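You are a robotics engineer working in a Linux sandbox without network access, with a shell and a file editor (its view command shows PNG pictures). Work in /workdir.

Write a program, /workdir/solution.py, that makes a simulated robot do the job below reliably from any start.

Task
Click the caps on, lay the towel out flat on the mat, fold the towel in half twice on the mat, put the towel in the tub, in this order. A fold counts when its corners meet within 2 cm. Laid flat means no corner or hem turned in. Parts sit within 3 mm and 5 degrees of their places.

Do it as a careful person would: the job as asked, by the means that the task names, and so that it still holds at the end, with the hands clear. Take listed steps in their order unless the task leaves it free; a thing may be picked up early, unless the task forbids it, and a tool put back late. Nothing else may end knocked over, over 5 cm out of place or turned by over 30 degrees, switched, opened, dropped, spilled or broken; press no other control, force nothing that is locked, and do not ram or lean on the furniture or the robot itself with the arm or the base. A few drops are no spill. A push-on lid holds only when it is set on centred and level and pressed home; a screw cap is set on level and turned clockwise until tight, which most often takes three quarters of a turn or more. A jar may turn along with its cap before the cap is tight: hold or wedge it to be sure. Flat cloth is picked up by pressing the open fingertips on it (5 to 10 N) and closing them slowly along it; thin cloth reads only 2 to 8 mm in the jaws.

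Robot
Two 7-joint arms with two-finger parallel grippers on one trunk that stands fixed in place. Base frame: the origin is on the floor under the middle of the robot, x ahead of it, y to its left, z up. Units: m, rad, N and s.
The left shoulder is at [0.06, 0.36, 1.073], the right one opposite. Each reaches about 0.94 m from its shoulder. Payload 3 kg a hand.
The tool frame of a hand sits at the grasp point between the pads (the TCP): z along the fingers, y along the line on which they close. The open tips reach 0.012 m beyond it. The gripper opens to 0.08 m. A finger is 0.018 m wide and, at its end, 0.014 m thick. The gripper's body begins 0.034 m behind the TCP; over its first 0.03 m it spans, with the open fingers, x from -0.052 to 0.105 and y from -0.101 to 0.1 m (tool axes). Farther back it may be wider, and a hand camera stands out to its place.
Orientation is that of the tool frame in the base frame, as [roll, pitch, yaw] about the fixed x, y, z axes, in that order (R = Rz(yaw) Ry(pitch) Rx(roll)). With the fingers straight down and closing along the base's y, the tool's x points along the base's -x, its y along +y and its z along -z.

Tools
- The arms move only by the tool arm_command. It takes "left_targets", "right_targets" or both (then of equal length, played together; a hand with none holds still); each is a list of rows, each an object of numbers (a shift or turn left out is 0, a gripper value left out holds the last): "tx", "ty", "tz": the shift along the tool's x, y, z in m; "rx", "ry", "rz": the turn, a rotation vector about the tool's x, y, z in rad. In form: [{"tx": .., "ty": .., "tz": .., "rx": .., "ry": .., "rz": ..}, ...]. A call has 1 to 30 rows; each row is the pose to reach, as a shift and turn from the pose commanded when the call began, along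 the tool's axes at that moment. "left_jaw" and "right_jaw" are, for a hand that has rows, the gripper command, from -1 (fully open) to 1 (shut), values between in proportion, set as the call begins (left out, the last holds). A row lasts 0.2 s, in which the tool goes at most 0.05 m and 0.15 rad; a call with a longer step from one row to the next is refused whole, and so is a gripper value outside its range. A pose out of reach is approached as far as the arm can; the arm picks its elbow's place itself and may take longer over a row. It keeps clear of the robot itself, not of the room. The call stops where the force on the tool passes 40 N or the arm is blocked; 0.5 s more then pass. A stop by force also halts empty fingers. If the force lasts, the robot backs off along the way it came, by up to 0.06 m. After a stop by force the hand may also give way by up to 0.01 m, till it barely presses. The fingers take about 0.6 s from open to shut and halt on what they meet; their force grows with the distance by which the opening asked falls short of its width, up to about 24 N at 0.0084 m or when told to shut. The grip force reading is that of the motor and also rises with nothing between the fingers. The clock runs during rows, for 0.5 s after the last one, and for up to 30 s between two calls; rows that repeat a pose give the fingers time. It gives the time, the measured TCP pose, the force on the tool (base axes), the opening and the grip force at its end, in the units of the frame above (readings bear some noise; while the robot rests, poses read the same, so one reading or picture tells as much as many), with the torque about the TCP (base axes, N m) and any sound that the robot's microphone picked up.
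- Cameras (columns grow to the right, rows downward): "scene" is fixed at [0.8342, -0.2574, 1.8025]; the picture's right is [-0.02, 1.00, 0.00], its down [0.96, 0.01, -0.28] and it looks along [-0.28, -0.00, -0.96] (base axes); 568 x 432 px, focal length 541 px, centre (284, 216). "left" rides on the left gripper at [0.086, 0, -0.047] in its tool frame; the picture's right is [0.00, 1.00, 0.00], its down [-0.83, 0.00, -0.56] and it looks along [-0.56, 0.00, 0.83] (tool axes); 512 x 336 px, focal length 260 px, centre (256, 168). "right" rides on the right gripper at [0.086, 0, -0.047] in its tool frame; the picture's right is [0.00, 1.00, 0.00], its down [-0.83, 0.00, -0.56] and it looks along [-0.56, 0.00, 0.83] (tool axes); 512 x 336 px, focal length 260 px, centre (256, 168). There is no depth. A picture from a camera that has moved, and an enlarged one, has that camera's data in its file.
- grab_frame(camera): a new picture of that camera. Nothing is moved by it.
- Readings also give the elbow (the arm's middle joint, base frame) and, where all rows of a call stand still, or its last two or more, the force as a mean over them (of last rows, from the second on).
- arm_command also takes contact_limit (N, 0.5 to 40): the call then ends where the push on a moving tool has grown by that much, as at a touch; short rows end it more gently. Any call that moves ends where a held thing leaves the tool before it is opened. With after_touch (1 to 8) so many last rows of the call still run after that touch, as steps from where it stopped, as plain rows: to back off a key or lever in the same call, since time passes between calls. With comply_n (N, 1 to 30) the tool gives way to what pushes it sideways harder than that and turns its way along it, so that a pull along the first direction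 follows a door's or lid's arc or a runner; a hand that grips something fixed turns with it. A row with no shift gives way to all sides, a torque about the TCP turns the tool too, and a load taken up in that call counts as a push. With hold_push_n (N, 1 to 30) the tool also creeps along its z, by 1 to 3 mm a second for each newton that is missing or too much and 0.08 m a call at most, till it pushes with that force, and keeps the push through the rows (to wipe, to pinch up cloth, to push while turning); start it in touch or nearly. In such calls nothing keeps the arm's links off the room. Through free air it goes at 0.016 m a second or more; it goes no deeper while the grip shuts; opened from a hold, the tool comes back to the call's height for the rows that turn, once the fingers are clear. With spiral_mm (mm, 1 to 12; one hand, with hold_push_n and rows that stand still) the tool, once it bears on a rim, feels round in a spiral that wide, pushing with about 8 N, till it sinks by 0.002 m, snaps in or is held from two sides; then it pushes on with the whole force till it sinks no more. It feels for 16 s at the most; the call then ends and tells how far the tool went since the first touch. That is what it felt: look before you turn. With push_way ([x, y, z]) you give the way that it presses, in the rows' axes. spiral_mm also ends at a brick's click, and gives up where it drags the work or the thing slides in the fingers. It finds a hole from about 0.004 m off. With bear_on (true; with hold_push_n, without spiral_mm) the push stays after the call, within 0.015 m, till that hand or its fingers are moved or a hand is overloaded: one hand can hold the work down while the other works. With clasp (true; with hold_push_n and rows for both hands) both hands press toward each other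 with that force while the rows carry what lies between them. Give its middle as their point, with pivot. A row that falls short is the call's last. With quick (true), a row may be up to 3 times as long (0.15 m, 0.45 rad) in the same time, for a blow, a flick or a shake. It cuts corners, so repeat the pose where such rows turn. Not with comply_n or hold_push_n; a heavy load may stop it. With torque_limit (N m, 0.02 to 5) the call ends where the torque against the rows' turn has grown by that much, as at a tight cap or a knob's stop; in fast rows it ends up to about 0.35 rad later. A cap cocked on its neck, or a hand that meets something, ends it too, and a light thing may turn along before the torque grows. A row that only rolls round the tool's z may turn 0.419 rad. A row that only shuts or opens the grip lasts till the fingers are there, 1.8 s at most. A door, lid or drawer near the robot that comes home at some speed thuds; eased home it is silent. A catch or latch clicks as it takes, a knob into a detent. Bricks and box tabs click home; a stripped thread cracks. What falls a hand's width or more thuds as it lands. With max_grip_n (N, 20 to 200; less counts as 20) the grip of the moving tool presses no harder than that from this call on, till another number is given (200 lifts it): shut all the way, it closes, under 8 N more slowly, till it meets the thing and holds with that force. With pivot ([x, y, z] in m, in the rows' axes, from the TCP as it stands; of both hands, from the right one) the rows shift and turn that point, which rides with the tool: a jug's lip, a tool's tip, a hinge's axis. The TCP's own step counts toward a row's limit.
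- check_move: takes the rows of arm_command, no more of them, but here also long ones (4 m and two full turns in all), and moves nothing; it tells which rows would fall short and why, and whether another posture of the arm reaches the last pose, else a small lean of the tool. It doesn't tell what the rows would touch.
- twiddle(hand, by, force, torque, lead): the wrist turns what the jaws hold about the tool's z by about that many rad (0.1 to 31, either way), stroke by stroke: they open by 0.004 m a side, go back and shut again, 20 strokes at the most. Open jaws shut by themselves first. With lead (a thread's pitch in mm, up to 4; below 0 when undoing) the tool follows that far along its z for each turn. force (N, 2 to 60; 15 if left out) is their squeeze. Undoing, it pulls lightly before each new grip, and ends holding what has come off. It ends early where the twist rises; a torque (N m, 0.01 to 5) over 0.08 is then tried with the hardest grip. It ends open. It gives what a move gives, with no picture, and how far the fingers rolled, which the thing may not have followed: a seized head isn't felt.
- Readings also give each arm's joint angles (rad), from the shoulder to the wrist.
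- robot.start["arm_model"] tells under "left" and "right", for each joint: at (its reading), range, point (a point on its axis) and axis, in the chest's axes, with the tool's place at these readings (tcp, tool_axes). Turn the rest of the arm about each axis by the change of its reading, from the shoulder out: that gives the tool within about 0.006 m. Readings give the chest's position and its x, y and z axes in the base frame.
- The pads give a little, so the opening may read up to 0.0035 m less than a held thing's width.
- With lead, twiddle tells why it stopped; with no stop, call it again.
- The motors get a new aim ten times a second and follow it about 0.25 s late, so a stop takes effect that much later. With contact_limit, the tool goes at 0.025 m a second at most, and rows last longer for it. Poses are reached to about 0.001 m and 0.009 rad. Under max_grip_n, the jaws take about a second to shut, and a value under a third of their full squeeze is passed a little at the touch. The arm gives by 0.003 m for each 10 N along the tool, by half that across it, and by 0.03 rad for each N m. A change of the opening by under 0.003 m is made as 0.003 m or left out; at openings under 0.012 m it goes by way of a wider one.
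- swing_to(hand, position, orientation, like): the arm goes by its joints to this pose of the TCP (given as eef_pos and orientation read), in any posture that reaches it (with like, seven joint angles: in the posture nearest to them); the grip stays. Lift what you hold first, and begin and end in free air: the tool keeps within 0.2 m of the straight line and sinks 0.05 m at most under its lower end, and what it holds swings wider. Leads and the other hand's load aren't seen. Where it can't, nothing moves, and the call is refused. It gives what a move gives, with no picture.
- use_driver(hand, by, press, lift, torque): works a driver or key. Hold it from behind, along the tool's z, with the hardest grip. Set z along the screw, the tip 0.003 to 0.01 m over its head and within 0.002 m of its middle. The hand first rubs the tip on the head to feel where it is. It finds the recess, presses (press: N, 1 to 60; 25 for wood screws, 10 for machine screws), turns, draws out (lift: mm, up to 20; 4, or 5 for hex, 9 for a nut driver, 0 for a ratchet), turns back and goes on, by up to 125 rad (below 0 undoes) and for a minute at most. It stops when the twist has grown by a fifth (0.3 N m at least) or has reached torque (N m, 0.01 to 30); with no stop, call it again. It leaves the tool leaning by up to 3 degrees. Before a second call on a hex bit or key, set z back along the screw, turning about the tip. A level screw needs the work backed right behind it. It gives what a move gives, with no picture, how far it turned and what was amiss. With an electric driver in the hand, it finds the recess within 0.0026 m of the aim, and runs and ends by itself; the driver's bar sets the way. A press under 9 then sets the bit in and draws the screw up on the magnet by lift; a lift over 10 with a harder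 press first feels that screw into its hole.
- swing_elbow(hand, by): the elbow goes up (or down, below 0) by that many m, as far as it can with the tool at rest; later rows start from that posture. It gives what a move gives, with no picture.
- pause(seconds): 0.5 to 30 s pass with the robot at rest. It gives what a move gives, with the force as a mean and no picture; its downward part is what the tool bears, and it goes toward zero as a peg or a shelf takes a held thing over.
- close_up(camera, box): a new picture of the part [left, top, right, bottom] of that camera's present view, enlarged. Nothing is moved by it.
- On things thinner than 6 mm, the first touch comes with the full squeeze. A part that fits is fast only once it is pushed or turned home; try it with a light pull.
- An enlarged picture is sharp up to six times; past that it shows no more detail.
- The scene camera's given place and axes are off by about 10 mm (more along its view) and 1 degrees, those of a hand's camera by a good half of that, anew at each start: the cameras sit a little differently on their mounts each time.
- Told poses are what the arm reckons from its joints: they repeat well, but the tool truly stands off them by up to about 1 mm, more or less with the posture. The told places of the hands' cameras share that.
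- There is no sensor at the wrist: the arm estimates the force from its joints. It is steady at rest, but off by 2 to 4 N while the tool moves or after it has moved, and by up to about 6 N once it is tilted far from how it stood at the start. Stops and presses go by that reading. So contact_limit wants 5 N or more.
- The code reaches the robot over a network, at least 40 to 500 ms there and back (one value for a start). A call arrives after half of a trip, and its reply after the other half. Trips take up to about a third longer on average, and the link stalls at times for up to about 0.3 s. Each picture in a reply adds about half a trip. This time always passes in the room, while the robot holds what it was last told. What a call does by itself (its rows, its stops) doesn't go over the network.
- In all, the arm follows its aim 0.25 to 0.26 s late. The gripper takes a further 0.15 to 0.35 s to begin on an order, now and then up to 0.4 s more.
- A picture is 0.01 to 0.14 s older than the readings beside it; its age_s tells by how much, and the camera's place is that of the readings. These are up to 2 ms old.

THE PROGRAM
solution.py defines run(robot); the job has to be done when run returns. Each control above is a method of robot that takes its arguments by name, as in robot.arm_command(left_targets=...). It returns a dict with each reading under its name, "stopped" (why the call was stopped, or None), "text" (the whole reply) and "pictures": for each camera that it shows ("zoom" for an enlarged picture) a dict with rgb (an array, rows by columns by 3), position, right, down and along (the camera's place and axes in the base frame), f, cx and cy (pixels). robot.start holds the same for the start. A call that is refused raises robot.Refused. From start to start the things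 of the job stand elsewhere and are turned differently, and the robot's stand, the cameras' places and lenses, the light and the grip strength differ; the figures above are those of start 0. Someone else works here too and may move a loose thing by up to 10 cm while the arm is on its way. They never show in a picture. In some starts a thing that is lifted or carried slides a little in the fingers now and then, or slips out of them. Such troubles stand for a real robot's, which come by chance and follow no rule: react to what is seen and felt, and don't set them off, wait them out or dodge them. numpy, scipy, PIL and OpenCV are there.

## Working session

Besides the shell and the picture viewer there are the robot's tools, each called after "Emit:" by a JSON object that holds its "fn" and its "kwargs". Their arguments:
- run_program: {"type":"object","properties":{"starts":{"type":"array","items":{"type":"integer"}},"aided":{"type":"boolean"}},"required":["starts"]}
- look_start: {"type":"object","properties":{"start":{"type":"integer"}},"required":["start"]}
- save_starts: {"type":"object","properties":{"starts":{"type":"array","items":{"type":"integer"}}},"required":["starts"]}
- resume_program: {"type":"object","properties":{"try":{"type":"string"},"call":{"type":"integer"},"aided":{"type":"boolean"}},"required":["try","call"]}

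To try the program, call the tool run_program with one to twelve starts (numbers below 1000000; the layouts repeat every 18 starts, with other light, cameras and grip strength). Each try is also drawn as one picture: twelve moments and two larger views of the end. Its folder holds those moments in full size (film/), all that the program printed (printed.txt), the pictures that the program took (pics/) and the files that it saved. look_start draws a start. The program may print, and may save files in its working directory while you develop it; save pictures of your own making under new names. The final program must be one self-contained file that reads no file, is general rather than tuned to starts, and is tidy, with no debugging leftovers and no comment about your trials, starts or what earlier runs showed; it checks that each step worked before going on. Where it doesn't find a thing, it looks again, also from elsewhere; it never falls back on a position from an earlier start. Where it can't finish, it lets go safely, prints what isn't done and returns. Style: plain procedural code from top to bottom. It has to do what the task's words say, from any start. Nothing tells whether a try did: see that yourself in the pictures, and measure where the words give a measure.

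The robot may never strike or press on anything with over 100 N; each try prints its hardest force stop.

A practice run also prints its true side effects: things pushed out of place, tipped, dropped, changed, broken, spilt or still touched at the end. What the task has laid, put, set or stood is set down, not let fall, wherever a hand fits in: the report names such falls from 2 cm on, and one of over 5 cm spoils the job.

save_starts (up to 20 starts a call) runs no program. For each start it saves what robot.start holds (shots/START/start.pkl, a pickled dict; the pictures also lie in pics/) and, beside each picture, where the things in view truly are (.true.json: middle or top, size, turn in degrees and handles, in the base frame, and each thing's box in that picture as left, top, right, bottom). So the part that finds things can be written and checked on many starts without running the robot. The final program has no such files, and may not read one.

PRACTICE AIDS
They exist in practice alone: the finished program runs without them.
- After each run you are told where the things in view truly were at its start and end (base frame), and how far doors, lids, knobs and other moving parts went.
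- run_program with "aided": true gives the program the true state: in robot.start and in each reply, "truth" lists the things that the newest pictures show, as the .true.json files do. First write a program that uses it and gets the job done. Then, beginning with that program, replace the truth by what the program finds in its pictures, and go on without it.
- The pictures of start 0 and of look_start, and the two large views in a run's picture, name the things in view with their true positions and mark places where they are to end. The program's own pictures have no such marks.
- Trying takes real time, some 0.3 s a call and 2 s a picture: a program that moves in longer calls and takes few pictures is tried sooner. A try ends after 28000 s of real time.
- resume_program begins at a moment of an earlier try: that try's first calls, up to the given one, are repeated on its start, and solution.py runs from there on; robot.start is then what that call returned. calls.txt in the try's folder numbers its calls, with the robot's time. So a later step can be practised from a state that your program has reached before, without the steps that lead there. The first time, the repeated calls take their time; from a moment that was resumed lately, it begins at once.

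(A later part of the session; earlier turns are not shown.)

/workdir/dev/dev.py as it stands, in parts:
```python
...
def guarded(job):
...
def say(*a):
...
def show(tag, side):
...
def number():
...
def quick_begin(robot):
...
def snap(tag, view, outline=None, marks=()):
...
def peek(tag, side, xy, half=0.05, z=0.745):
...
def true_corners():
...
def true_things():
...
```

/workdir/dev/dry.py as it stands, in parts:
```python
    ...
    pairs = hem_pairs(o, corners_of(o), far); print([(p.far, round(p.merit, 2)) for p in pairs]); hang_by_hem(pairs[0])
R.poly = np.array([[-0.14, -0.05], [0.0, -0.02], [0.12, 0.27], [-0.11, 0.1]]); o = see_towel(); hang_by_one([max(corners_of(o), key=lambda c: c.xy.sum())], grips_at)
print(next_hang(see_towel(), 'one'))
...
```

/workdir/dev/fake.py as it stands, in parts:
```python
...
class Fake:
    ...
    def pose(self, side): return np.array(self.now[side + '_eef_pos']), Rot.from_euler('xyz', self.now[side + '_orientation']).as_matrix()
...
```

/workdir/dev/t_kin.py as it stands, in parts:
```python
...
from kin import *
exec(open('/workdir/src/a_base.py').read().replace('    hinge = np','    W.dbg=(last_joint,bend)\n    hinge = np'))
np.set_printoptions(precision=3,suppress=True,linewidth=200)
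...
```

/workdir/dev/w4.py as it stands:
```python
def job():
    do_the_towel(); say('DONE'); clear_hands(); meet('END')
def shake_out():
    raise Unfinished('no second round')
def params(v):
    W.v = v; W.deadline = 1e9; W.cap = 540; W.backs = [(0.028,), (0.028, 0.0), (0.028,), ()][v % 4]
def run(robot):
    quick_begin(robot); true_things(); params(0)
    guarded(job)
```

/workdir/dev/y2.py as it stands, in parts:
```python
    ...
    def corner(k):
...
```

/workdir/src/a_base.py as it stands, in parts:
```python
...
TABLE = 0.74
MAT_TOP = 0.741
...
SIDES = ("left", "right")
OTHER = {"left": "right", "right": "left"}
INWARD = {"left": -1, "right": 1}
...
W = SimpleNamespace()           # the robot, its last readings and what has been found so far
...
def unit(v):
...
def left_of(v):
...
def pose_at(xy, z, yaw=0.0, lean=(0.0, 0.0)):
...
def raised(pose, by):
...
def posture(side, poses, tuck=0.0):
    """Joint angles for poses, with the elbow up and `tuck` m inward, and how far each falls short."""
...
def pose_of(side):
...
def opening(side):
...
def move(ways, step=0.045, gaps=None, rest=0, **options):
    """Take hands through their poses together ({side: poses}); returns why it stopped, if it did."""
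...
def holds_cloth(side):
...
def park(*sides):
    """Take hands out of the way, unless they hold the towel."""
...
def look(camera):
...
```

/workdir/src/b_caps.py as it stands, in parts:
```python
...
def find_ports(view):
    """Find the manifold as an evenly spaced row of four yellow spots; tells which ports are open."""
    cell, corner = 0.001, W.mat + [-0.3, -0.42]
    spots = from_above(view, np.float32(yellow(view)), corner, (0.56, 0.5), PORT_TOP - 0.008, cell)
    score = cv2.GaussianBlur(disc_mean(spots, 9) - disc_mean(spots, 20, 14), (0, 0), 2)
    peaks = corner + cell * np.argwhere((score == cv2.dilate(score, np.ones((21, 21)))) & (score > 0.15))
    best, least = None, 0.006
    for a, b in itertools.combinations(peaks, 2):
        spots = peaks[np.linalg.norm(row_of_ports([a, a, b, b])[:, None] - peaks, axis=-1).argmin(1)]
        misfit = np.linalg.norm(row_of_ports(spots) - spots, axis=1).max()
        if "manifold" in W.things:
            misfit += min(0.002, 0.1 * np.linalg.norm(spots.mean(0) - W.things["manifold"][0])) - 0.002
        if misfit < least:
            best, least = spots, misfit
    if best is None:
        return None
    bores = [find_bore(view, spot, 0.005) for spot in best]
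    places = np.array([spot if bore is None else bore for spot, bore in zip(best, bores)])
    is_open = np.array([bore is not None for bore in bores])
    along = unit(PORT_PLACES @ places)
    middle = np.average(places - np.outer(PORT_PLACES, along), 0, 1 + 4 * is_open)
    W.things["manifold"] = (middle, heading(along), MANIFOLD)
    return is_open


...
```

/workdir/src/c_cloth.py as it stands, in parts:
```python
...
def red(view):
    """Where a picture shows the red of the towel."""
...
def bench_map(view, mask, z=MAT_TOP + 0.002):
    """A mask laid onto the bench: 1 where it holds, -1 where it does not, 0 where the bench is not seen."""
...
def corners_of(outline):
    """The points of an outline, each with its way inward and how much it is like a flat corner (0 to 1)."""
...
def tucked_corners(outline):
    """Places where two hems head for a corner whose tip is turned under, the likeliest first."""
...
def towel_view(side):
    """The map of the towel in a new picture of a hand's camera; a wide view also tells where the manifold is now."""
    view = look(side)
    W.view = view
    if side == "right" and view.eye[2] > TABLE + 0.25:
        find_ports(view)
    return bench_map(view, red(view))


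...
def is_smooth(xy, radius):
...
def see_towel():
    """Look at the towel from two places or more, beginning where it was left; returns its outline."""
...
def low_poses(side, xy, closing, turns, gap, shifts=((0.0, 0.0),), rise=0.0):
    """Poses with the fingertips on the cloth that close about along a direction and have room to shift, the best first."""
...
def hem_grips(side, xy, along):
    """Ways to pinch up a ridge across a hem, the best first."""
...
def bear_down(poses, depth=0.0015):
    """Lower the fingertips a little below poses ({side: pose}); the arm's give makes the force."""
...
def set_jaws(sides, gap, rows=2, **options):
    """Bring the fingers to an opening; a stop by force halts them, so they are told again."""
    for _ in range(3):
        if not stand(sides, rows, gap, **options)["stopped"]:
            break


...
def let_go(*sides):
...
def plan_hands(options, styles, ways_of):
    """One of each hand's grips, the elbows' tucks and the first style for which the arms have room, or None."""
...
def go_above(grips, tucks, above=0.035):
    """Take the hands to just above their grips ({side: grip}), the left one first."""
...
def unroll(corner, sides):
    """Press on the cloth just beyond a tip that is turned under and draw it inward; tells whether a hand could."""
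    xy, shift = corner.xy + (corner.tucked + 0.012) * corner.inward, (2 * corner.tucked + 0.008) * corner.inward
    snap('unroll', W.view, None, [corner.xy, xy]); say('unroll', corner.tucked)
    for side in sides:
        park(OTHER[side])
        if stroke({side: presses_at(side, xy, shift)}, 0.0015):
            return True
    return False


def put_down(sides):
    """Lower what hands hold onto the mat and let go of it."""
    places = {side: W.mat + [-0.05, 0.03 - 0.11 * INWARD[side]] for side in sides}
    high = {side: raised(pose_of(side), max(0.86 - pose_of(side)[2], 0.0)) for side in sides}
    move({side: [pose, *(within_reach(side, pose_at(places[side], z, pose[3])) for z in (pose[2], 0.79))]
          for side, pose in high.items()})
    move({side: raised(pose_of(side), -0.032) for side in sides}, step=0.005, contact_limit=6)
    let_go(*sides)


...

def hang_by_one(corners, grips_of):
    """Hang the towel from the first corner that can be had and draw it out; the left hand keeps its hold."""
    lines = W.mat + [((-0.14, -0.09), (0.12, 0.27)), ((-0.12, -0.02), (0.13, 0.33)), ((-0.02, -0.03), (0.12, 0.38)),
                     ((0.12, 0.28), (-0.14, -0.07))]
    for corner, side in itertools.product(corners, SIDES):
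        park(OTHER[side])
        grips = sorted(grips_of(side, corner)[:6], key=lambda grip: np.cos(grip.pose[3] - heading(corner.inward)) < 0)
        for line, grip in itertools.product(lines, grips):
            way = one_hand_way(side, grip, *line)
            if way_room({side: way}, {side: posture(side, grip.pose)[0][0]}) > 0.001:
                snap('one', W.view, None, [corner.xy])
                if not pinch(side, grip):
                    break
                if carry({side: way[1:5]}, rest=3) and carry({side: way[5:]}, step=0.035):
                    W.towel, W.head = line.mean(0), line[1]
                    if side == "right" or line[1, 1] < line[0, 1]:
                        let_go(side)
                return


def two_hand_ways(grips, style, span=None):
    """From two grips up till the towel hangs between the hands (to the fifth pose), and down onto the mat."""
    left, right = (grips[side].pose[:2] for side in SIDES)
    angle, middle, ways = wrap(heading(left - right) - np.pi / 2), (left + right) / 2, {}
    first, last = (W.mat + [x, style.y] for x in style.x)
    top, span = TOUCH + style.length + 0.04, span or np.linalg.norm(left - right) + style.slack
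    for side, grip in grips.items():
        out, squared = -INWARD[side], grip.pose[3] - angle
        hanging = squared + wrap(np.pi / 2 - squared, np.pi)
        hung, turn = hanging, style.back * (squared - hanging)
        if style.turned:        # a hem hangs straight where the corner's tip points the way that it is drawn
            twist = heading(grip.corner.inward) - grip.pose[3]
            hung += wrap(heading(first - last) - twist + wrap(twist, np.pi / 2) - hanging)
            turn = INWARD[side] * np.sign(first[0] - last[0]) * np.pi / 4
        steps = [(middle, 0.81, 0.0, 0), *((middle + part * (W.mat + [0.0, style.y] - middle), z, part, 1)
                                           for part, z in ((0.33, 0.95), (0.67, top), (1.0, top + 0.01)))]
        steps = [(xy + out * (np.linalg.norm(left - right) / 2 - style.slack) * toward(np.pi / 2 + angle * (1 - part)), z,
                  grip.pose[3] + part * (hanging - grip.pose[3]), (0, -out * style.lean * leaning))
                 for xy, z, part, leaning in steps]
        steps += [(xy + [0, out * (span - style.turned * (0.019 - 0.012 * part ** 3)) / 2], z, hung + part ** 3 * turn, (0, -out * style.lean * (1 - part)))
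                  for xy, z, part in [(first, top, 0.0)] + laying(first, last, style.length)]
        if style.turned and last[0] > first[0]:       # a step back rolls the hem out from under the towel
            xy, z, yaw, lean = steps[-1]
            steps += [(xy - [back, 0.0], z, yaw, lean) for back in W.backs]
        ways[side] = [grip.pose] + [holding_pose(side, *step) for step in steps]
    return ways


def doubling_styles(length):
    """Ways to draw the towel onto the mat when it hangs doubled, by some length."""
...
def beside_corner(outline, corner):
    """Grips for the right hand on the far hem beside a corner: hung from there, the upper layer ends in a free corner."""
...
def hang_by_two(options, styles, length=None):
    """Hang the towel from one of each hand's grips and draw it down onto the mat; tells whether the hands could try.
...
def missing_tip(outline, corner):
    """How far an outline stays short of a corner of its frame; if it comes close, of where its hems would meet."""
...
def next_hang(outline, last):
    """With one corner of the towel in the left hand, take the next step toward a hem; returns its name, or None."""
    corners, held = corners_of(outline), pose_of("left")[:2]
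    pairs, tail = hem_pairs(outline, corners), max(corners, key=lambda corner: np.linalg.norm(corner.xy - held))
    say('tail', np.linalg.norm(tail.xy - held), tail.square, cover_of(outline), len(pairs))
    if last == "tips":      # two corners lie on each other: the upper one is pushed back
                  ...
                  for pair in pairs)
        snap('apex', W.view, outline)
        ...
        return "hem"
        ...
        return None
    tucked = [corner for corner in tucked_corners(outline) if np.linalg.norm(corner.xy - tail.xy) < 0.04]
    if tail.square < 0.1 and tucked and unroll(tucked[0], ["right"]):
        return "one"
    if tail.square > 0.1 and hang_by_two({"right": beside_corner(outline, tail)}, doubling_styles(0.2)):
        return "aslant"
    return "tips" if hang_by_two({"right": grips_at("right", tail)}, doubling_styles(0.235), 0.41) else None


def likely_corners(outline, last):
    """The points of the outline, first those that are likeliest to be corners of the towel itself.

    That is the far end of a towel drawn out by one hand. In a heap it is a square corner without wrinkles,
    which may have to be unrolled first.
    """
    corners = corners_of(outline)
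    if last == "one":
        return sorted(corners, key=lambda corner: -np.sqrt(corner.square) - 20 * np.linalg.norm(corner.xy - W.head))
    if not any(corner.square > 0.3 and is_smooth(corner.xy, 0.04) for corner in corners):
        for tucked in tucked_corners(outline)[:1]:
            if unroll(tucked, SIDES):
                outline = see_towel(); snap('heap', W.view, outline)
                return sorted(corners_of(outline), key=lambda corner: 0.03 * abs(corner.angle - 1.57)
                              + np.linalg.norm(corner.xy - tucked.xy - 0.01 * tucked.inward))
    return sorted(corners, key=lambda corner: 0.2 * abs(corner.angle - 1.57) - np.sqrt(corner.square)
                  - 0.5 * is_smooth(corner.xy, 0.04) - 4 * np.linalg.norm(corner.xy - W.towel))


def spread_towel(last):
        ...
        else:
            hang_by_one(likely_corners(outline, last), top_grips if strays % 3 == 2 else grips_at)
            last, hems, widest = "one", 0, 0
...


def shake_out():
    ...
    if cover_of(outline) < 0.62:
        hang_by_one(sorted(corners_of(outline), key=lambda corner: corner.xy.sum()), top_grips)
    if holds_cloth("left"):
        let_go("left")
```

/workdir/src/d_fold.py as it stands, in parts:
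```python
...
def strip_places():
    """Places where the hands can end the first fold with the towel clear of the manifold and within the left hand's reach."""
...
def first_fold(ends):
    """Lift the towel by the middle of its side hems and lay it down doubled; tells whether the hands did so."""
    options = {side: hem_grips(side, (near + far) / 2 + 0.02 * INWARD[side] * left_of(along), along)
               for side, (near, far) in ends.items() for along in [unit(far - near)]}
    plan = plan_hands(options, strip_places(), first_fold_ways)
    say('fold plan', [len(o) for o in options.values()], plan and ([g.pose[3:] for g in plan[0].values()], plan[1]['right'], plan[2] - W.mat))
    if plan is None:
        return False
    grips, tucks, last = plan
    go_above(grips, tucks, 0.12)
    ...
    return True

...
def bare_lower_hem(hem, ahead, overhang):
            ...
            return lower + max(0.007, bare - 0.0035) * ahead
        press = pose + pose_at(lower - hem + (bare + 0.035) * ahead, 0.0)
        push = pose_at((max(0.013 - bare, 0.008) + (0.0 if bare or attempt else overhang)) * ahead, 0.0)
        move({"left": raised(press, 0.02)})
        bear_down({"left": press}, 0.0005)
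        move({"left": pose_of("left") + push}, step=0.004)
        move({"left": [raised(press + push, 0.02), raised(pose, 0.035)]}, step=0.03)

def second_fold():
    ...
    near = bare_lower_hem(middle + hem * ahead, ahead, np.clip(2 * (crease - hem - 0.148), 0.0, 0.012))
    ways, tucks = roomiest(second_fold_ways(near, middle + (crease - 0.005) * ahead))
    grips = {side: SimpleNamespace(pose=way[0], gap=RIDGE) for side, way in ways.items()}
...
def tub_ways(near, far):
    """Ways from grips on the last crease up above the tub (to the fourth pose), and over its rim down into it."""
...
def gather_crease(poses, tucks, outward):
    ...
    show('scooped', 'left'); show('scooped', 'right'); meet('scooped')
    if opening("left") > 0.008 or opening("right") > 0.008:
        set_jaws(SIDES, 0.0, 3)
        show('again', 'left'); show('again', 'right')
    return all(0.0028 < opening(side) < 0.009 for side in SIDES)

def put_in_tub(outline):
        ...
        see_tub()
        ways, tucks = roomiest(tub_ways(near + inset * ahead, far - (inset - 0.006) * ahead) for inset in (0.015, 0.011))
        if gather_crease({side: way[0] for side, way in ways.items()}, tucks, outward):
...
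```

View /workdir/pics/m.png

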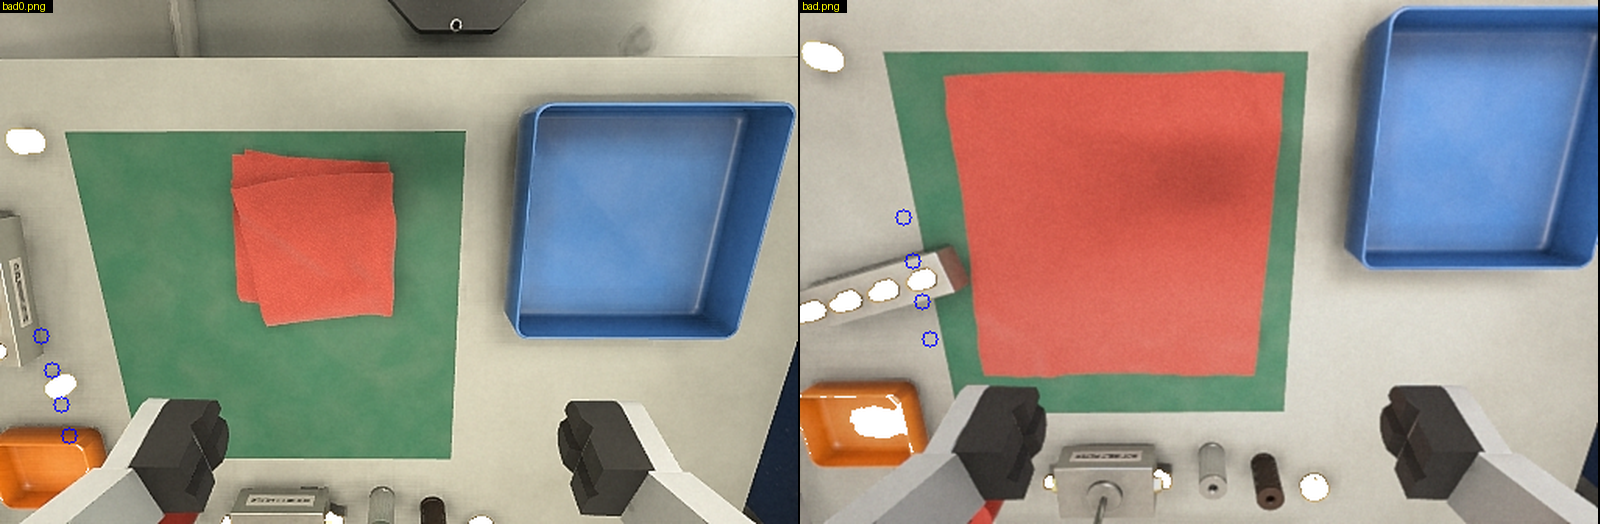

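```bash
cd /workdir && cp src/c_cloth.py dev/c_cloth_v13.py && cp src/d_fold.py dev/d_fold_v9.py && python3 - <<'E'
import re
def sub(f, a, b, n=1):
    s=open(f).read(); assert s.count(a)>=1, (f,a); assert n==0 or s.count(a)==n, (f,a,s.count(a)); open(f,'w').write(s.replace(a,b))
B,C,D='src/b_caps.py','src/c_cloth.py','src/d_fold.py'
sub(B,"        if misfit < least:\n","        if misfit < least and np.linalg.norm(spots[-1] - spots[0]) > 0.1:\n")
sub(C,"            steps += [(xy - [back, 0.0], z, yaw, lean) for back in W.backs]\n","            steps.append((xy - [0.028, 0.0], z, yaw, lean))\n")
# fold 2
sub(D,"(crease - 0.005) * ahead","(crease - 0.008) * ahead")
sub(D,"""        press = pose + pose_at(lower - hem + (bare + 0.035) * ahead, 0.0)
        push = pose_at((max(0.013 - bare, 0.008) + (0.0 if bare or attempt else overhang)) * ahead, 0.0)
""","""        push = pose_at((max(0.013 - bare, 0.008) + (0.0 if bare or attempt else overhang)) * ahead, 0.0)
        presses = pose + [pose_at(lower - hem + (bare + inset) * ahead, 0.0) for inset in (0.035, 0.027, 0.02, 0.014)]
        press = presses[np.maximum(posture("left", presses + push)[1], 0.0008).argmin()]
""")
sub(D,"""[raised(press + push, 0.02), raised(pose, 0.035)]""","""[raised(pose_of("left"), 0.02), raised(pose, 0.035)]""")
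# scoop
sub(D,"""    if opening("left") > 0.008 or opening("right") > 0.008:
        set_jaws(SIDES, 0.0, 3)
        show('again', 'left'); show('again', 'right')
""","")
sub(D,"""    for _ in range(3):
        near, far = named""","""    for inset in (0.008, 0.005, 0.007, 0.004):
        near, far = named""")
sub(D,"""tub_ways(near + inset * ahead, far - (inset - 0.006) * ahead) for inset in (0.015, 0.011))""","""tub_ways(near + inset * ahead, far - other * ahead) for other in (0.011, 0.007))""")
# first fold
sub(D,"""    options = {side: hem_grips(side, (near + far) / 2 + 0.02 * INWARD[side] * left_of(along), along)
               for side, (near, far) in ends.items() for along in [unit(far - near)]}
    plan = plan_hands(options, strip_places(), first_fold_ways)
    say('fold plan', [len(o) for o in options.values()], plan and ([g.pose[3:] for g in plan[0].values()], plan[1]['right'], plan[2] - W.mat))
    if plan is None:
        return False
""","""    for inset in (0.02, 0.035, 0.05):
        options = {side: hem_grips(side, (near + far) / 2 + inset * INWARD[side] * left_of(along), along)
                   for side, (near, far) in ends.items() for along in [unit(far - near)]}
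        plan = plan_hands(options, strip_places(), first_fold_ways)
        say('fold plan', [len(o) for o in options.values()], plan and ([g.pose[3:] for g in plan[0].values()], plan[1]['right'], plan[2] - W.mat))
        if plan:
            break
    else:
        return False
""")
E
bash dev/mk.sh dev/zm.py dev/w4.py
python3 dev/t12.py runs/086_start{0,11,12} 2>&1 | cut -c1-200 | head; grep -h -B1 -A1 "scooped\|room\|ROOM" runs/08[0-5]_start*/notes.txt | grep "scooped [lr]\|TUB MAX" | cut -c1-80 | head -40
```

```text
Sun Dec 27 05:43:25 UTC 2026
runs/086_start0 true [-0.0319 -0.2703] 3.04
  94 [False  True  True  True] [-0.0312 -0.264 ] -0.22
  172 [ True  True  True False] [-0.0318 -0.2641] 0.03
runs/086_start11 true [ 0.0252 -0.2493] 3.14
  176 [ True False False False] [ 0.0183 -0.2444] 0.01
runs/086_start12 true [ 0.0275 -0.2171] 1.85
[200 347s] scooped l z5.3 F9.0 gap5.6 
[200 347s] scooped r z5.8 F4.6 gap4.1 
[205 394s] scooped l z6.1 F4.3 gap4.7 
[205 394s] scooped r z5.6 F6.2 gap5.8 
[182 363s] scooped l z7.1 F2.9 gap11.5 
[182 363s] scooped r z7.6 F4.7 gap5.0 
[222 390s] scooped l z7.3 F9.8 gap6.8 
[222 390s] scooped r z7.1 F6.5 gap4.6 
[187 372s] scooped l z5.5 F3.7 gap4.7 
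[187 372s] scooped r z5.7 F7.4 gap4.3 
[204 353s] scooped l z5.3 F6.5 gap5.3 
[204 353s] scooped r z7.0 F4.6 gap3.4 
```

```bash
cd /workdir && cat > dev/sub.py <<'E'
def sub(f, a, b, n=1):
    s=open(f).read(); assert s.count(a)>=1, (f,a); assert n==0 or s.count(a)==n, (f,a,s.count(a)); open(f,'w').write(s.replace(a,b))
A,B,C,D='src/a_base.py','src/b_caps.py','src/c_cloth.py','src/d_fold.py'
E
python3 - <<'E'
exec(open('dev/sub.py').read())
sub(C,'''    """The map of the towel in a new picture of a hand's camera; a wide view also tells where the manifold is now."""
    view = look(side)
    W.view = view
    if side == "right" and view.eye[2] > TABLE + 0.25:
        find_ports(view)
    return bench_map(view, red(view))
''','''    """The map of the towel in a new picture of a hand's camera; a wide view also tells if the manifold has been moved."""
    W.view, known = look(side), W.things["manifold"]
    if side == "right" and W.view.eye[2] > TABLE + 0.25:
        find_ports(W.view)
        if np.linalg.norm(W.things["manifold"][0] - known[0]) < 0.012:
            W.things["manifold"] = known
    return bench_map(W.view, red(W.view))
''')
sub(C,'''    """Press on the cloth just beyond a tip that is turned under and draw it inward; tells whether a hand could."""
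    xy, shift = corner.xy + (corner.tucked + 0.012) * corner.inward, (2 * corner.tucked + 0.008) * corner.inward
''','''    """Press on the crease of a tip that is turned under and draw it inward; tells whether a hand could."""
    xy, shift = corner.xy + 0.004 * corner.inward, (2 * corner.tucked + 0.008) * corner.inward
''')
sub(C,'''def put_down(sides):''','''def turn_out(corner, sides):
    """Set the fingertips down behind a tip that lies turned over on top and open them; tells whether a hand could."""
    snap('turnout', W.view, None, [corner.xy]); say('turnout', corner.tucked)
    for side in sides:
        park(OTHER[side])
        poses = low_poses(side, corner.xy + (corner.tucked + 0.026) * corner.inward, corner.inward, (0.0, 0.3, -0.3), 0.08)
        plan = plan_hands({side: [SimpleNamespace(pose=pose, gap=0.014) for pose in poses]}, [None], lambda *_: {})
        if plan:
            go_above(*plan[:2])
            bear_down({side: plan[0][side].pose}, 0.001)
            set_jaws([side], 0.08, 4, max_grip_n=20)
            show('swept', side)
            move({side: raised(pose_of(side), 0.05)})
            return True
    return False


def put_down(sides):''')
sub(C,'''    tucked = [corner for corner in tucked_corners(outline) if np.linalg.norm(corner.xy - tail.xy) < 0.04]
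    if tail.square < 0.1 and tucked and unroll(tucked[0], ["right"]):
        return "one"
    if tail.square > 0.1 and hang_by_two({"right": beside_corner(outline, tail)}, doubling_styles(0.2)):
        return "aslant"
''','''    ends = [tail] if tail.square > 0.1 else [SimpleNamespace(xy=end.xy - end.tucked * end.inward, inward=end.inward)
                                             for end in tucked_corners(outline) if np.linalg.norm(end.xy - tail.xy) < 0.04]
    if any(hang_by_two({"right": beside_corner(outline, end)}, doubling_styles(0.2)) for end in ends[:1]):
        return "aslant"
''')
sub(C,'''    """The points of the outline, first those that are likeliest to be corners of the towel itself.

    That is the far end of a towel drawn out by one hand. In a heap it is a square corner without wrinkles,
    which may have to be unrolled first.
    """
    corners = corners_of(outline)
    if last == "one":
        return sorted(corners, key=lambda corner: -np.sqrt(corner.square) - 20 * np.linalg.norm(corner.xy - W.head))
    if not any(corner.square > 0.3 and is_smooth(corner.xy, 0.04) for corner in corners):
        for tucked in tucked_corners(outline)[:1]:
            if unroll(tucked, SIDES):
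                outline = see_towel(); snap('heap', W.view, outline)
                return sorted(corners_of(outline), key=lambda corner: 0.03 * abs(corner.angle - 1.57)
                              + np.linalg.norm(corner.xy - tucked.xy - 0.01 * tucked.inward))
    return sorted(corners, key=lambda corner: 0.2 * abs(corner.angle - 1.57) - np.sqrt(corner.square)
                  - 0.5 * is_smooth(corner.xy, 0.04) - 4 * np.linalg.norm(corner.xy - W.towel))
''','''    """The outline's points, first those likeliest to be corners of the towel itself, and whether one may be a clean corner.

    That is the far end of a towel drawn out by one hand. In a heap it is a square corner without wrinkles.
    """
    corners = corners_of(outline)
    if last == "one":
        return sorted(corners, key=lambda corner: -np.sqrt(corner.square) - 20 * np.linalg.norm(corner.xy - W.head)), True
    if not any(corner.square > 0.3 and is_smooth(corner.xy, 0.04) for corner in corners):
        for tucked in tucked_corners(outline)[:1]:
            return sorted(corners, key=lambda corner: np.linalg.norm(corner.xy - tucked.xy)), False
    return sorted(corners, key=lambda corner: 0.2 * abs(corner.angle - 1.57) - np.sqrt(corner.square)
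                  - 0.5 * is_smooth(corner.xy, 0.04) - 4 * np.linalg.norm(corner.xy - W.towel)), True
''')
sub(C,'''def hang_by_one(corners, grips_of):
    """Hang the towel from the first corner that can be had and draw it out; the left hand keeps its hold."""''','''def hang_by_one(corners, keep, grips_of):
    """Hang the towel from the first corner that can be had and draw it out; the left hand may `keep` its hold."""''')
sub(C,'''if side == "right" or line[1, 1] < line[0, 1]:''','''if not keep or side == "right" or line[1, 1] < line[0, 1]:''')
sub(C,"hang_by_one(likely_corners(outline, last), top_grips","hang_by_one(*likely_corners(outline, last), top_grips")
sub(C,'''key=lambda corner: corner.xy.sum()), top_grips)
    if holds_cloth("left"):
        let_go("left")''','''key=lambda corner: corner.xy.sum()), False, top_grips)''')
E
cat > dev/x15.py <<'E'
def params(v):
    W.v = v; W.deadline = 1e9; W.cap = 250
old_next = next_hang
def flap(tag):
    C = true_corners(); held = pose_of('left')[:2]
    k = np.linalg.norm(C[:, :2] - held, axis=1).argmax(); say(tag, 'k%d' % k, ((C[k] - [*W.mat, TABLE]) * 1000).round(), 'dist %d' % (1000 * np.linalg.norm(C[k, :2] - held)))
def next_hang(outline, last):
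    n = number()
    for attempt in range(4 if last == 'one' and n < 37 else 0):
        corners, held = corners_of(outline), pose_of('left')[:2]
        tail = max(corners, key=lambda c: np.linalg.norm(c.xy - held))
        tucked = [c for c in tucked_corners(outline) if np.linalg.norm(c.xy - tail.xy) < 0.04]
        flap('flap'); say('tailsq', tail.square, [c.tucked for c in tucked[:1]], 'miss', 1000 * missing_tip(outline, tail.xy))
        peek('tail', 'right', tail.xy, 0.04)
        if not tucked: break
        z = true_corners(); z = z[np.linalg.norm(z[:, :2] - tail.xy, axis=1).argmin(), 2] - MAT_TOP
        (turn_out if z > 0.0025 else unroll)(tucked[0], ['right'])
        peek('after', 'right', tail.xy, 0.04)
        outline = see_towel()
    return old_next(outline, last)
def run(robot):
    quick_begin(robot); true_things(); params(0)
    guarded(job)
E
bash dev/mk.sh dev/zm.py dev/x15.py; sed -i 's/hang_by_one(\[max(corners_of(o), key=lambda c: c.xy.sum())\], grips_at)/hang_by_one([max(corners_of(o), key=lambda c: c.xy.sum())], True, grips_at)/' dev/dry.py; bash dev/mk.sh dev/zm.py dev/w4.py; echo "print(turn_out(SimpleNamespace(xy=W.mat+[0.13,-0.13], inward=unit([-1,1]), tucked=0.012), ['right']))" >> dev/dry.py;  python3 dev/dry.py 12 0 2>&1 | tail -n 12 | cut -c1-160; bash dev/mk.sh dev/zm.py dev/x15.py
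```

```text
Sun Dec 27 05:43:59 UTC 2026
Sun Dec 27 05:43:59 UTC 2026
[286 439s] SEEN 0.996 [292. 291. 290. 291.] [ 1.  0.  1. 29.] bow 20.5 off 159
[286 439s] unroll 0.02919
[291 449s] stroke r y0.0 l0.0 g0 s66 F[0. 0. 0.]
[299 459s] SEEN 0.999 [292. 291. 292. 290.] [ 1.  0.  1. 30.] bow 20.1 off 160
[299 459s] unroll 0.03022
[304 469s] stroke r y0.2 l0.1 g0 s68 F[0. 0. 0.]
[312 479s] SEEN 0.999 [292. 291. 292. 290.] [ 1.  0.  1. 30.] bow 20.1 off 160
[312 479s] unroll 0.03022
[317 489s] stroke r y0.2 l0.1 g0 s68 F[0. 0. 0.]
[325 500s] SEEN 0.999 [292. 291. 292. 290.] [ 1.  0.  1. 30.] bow 20.1 off 160

True
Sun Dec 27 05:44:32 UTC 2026
```

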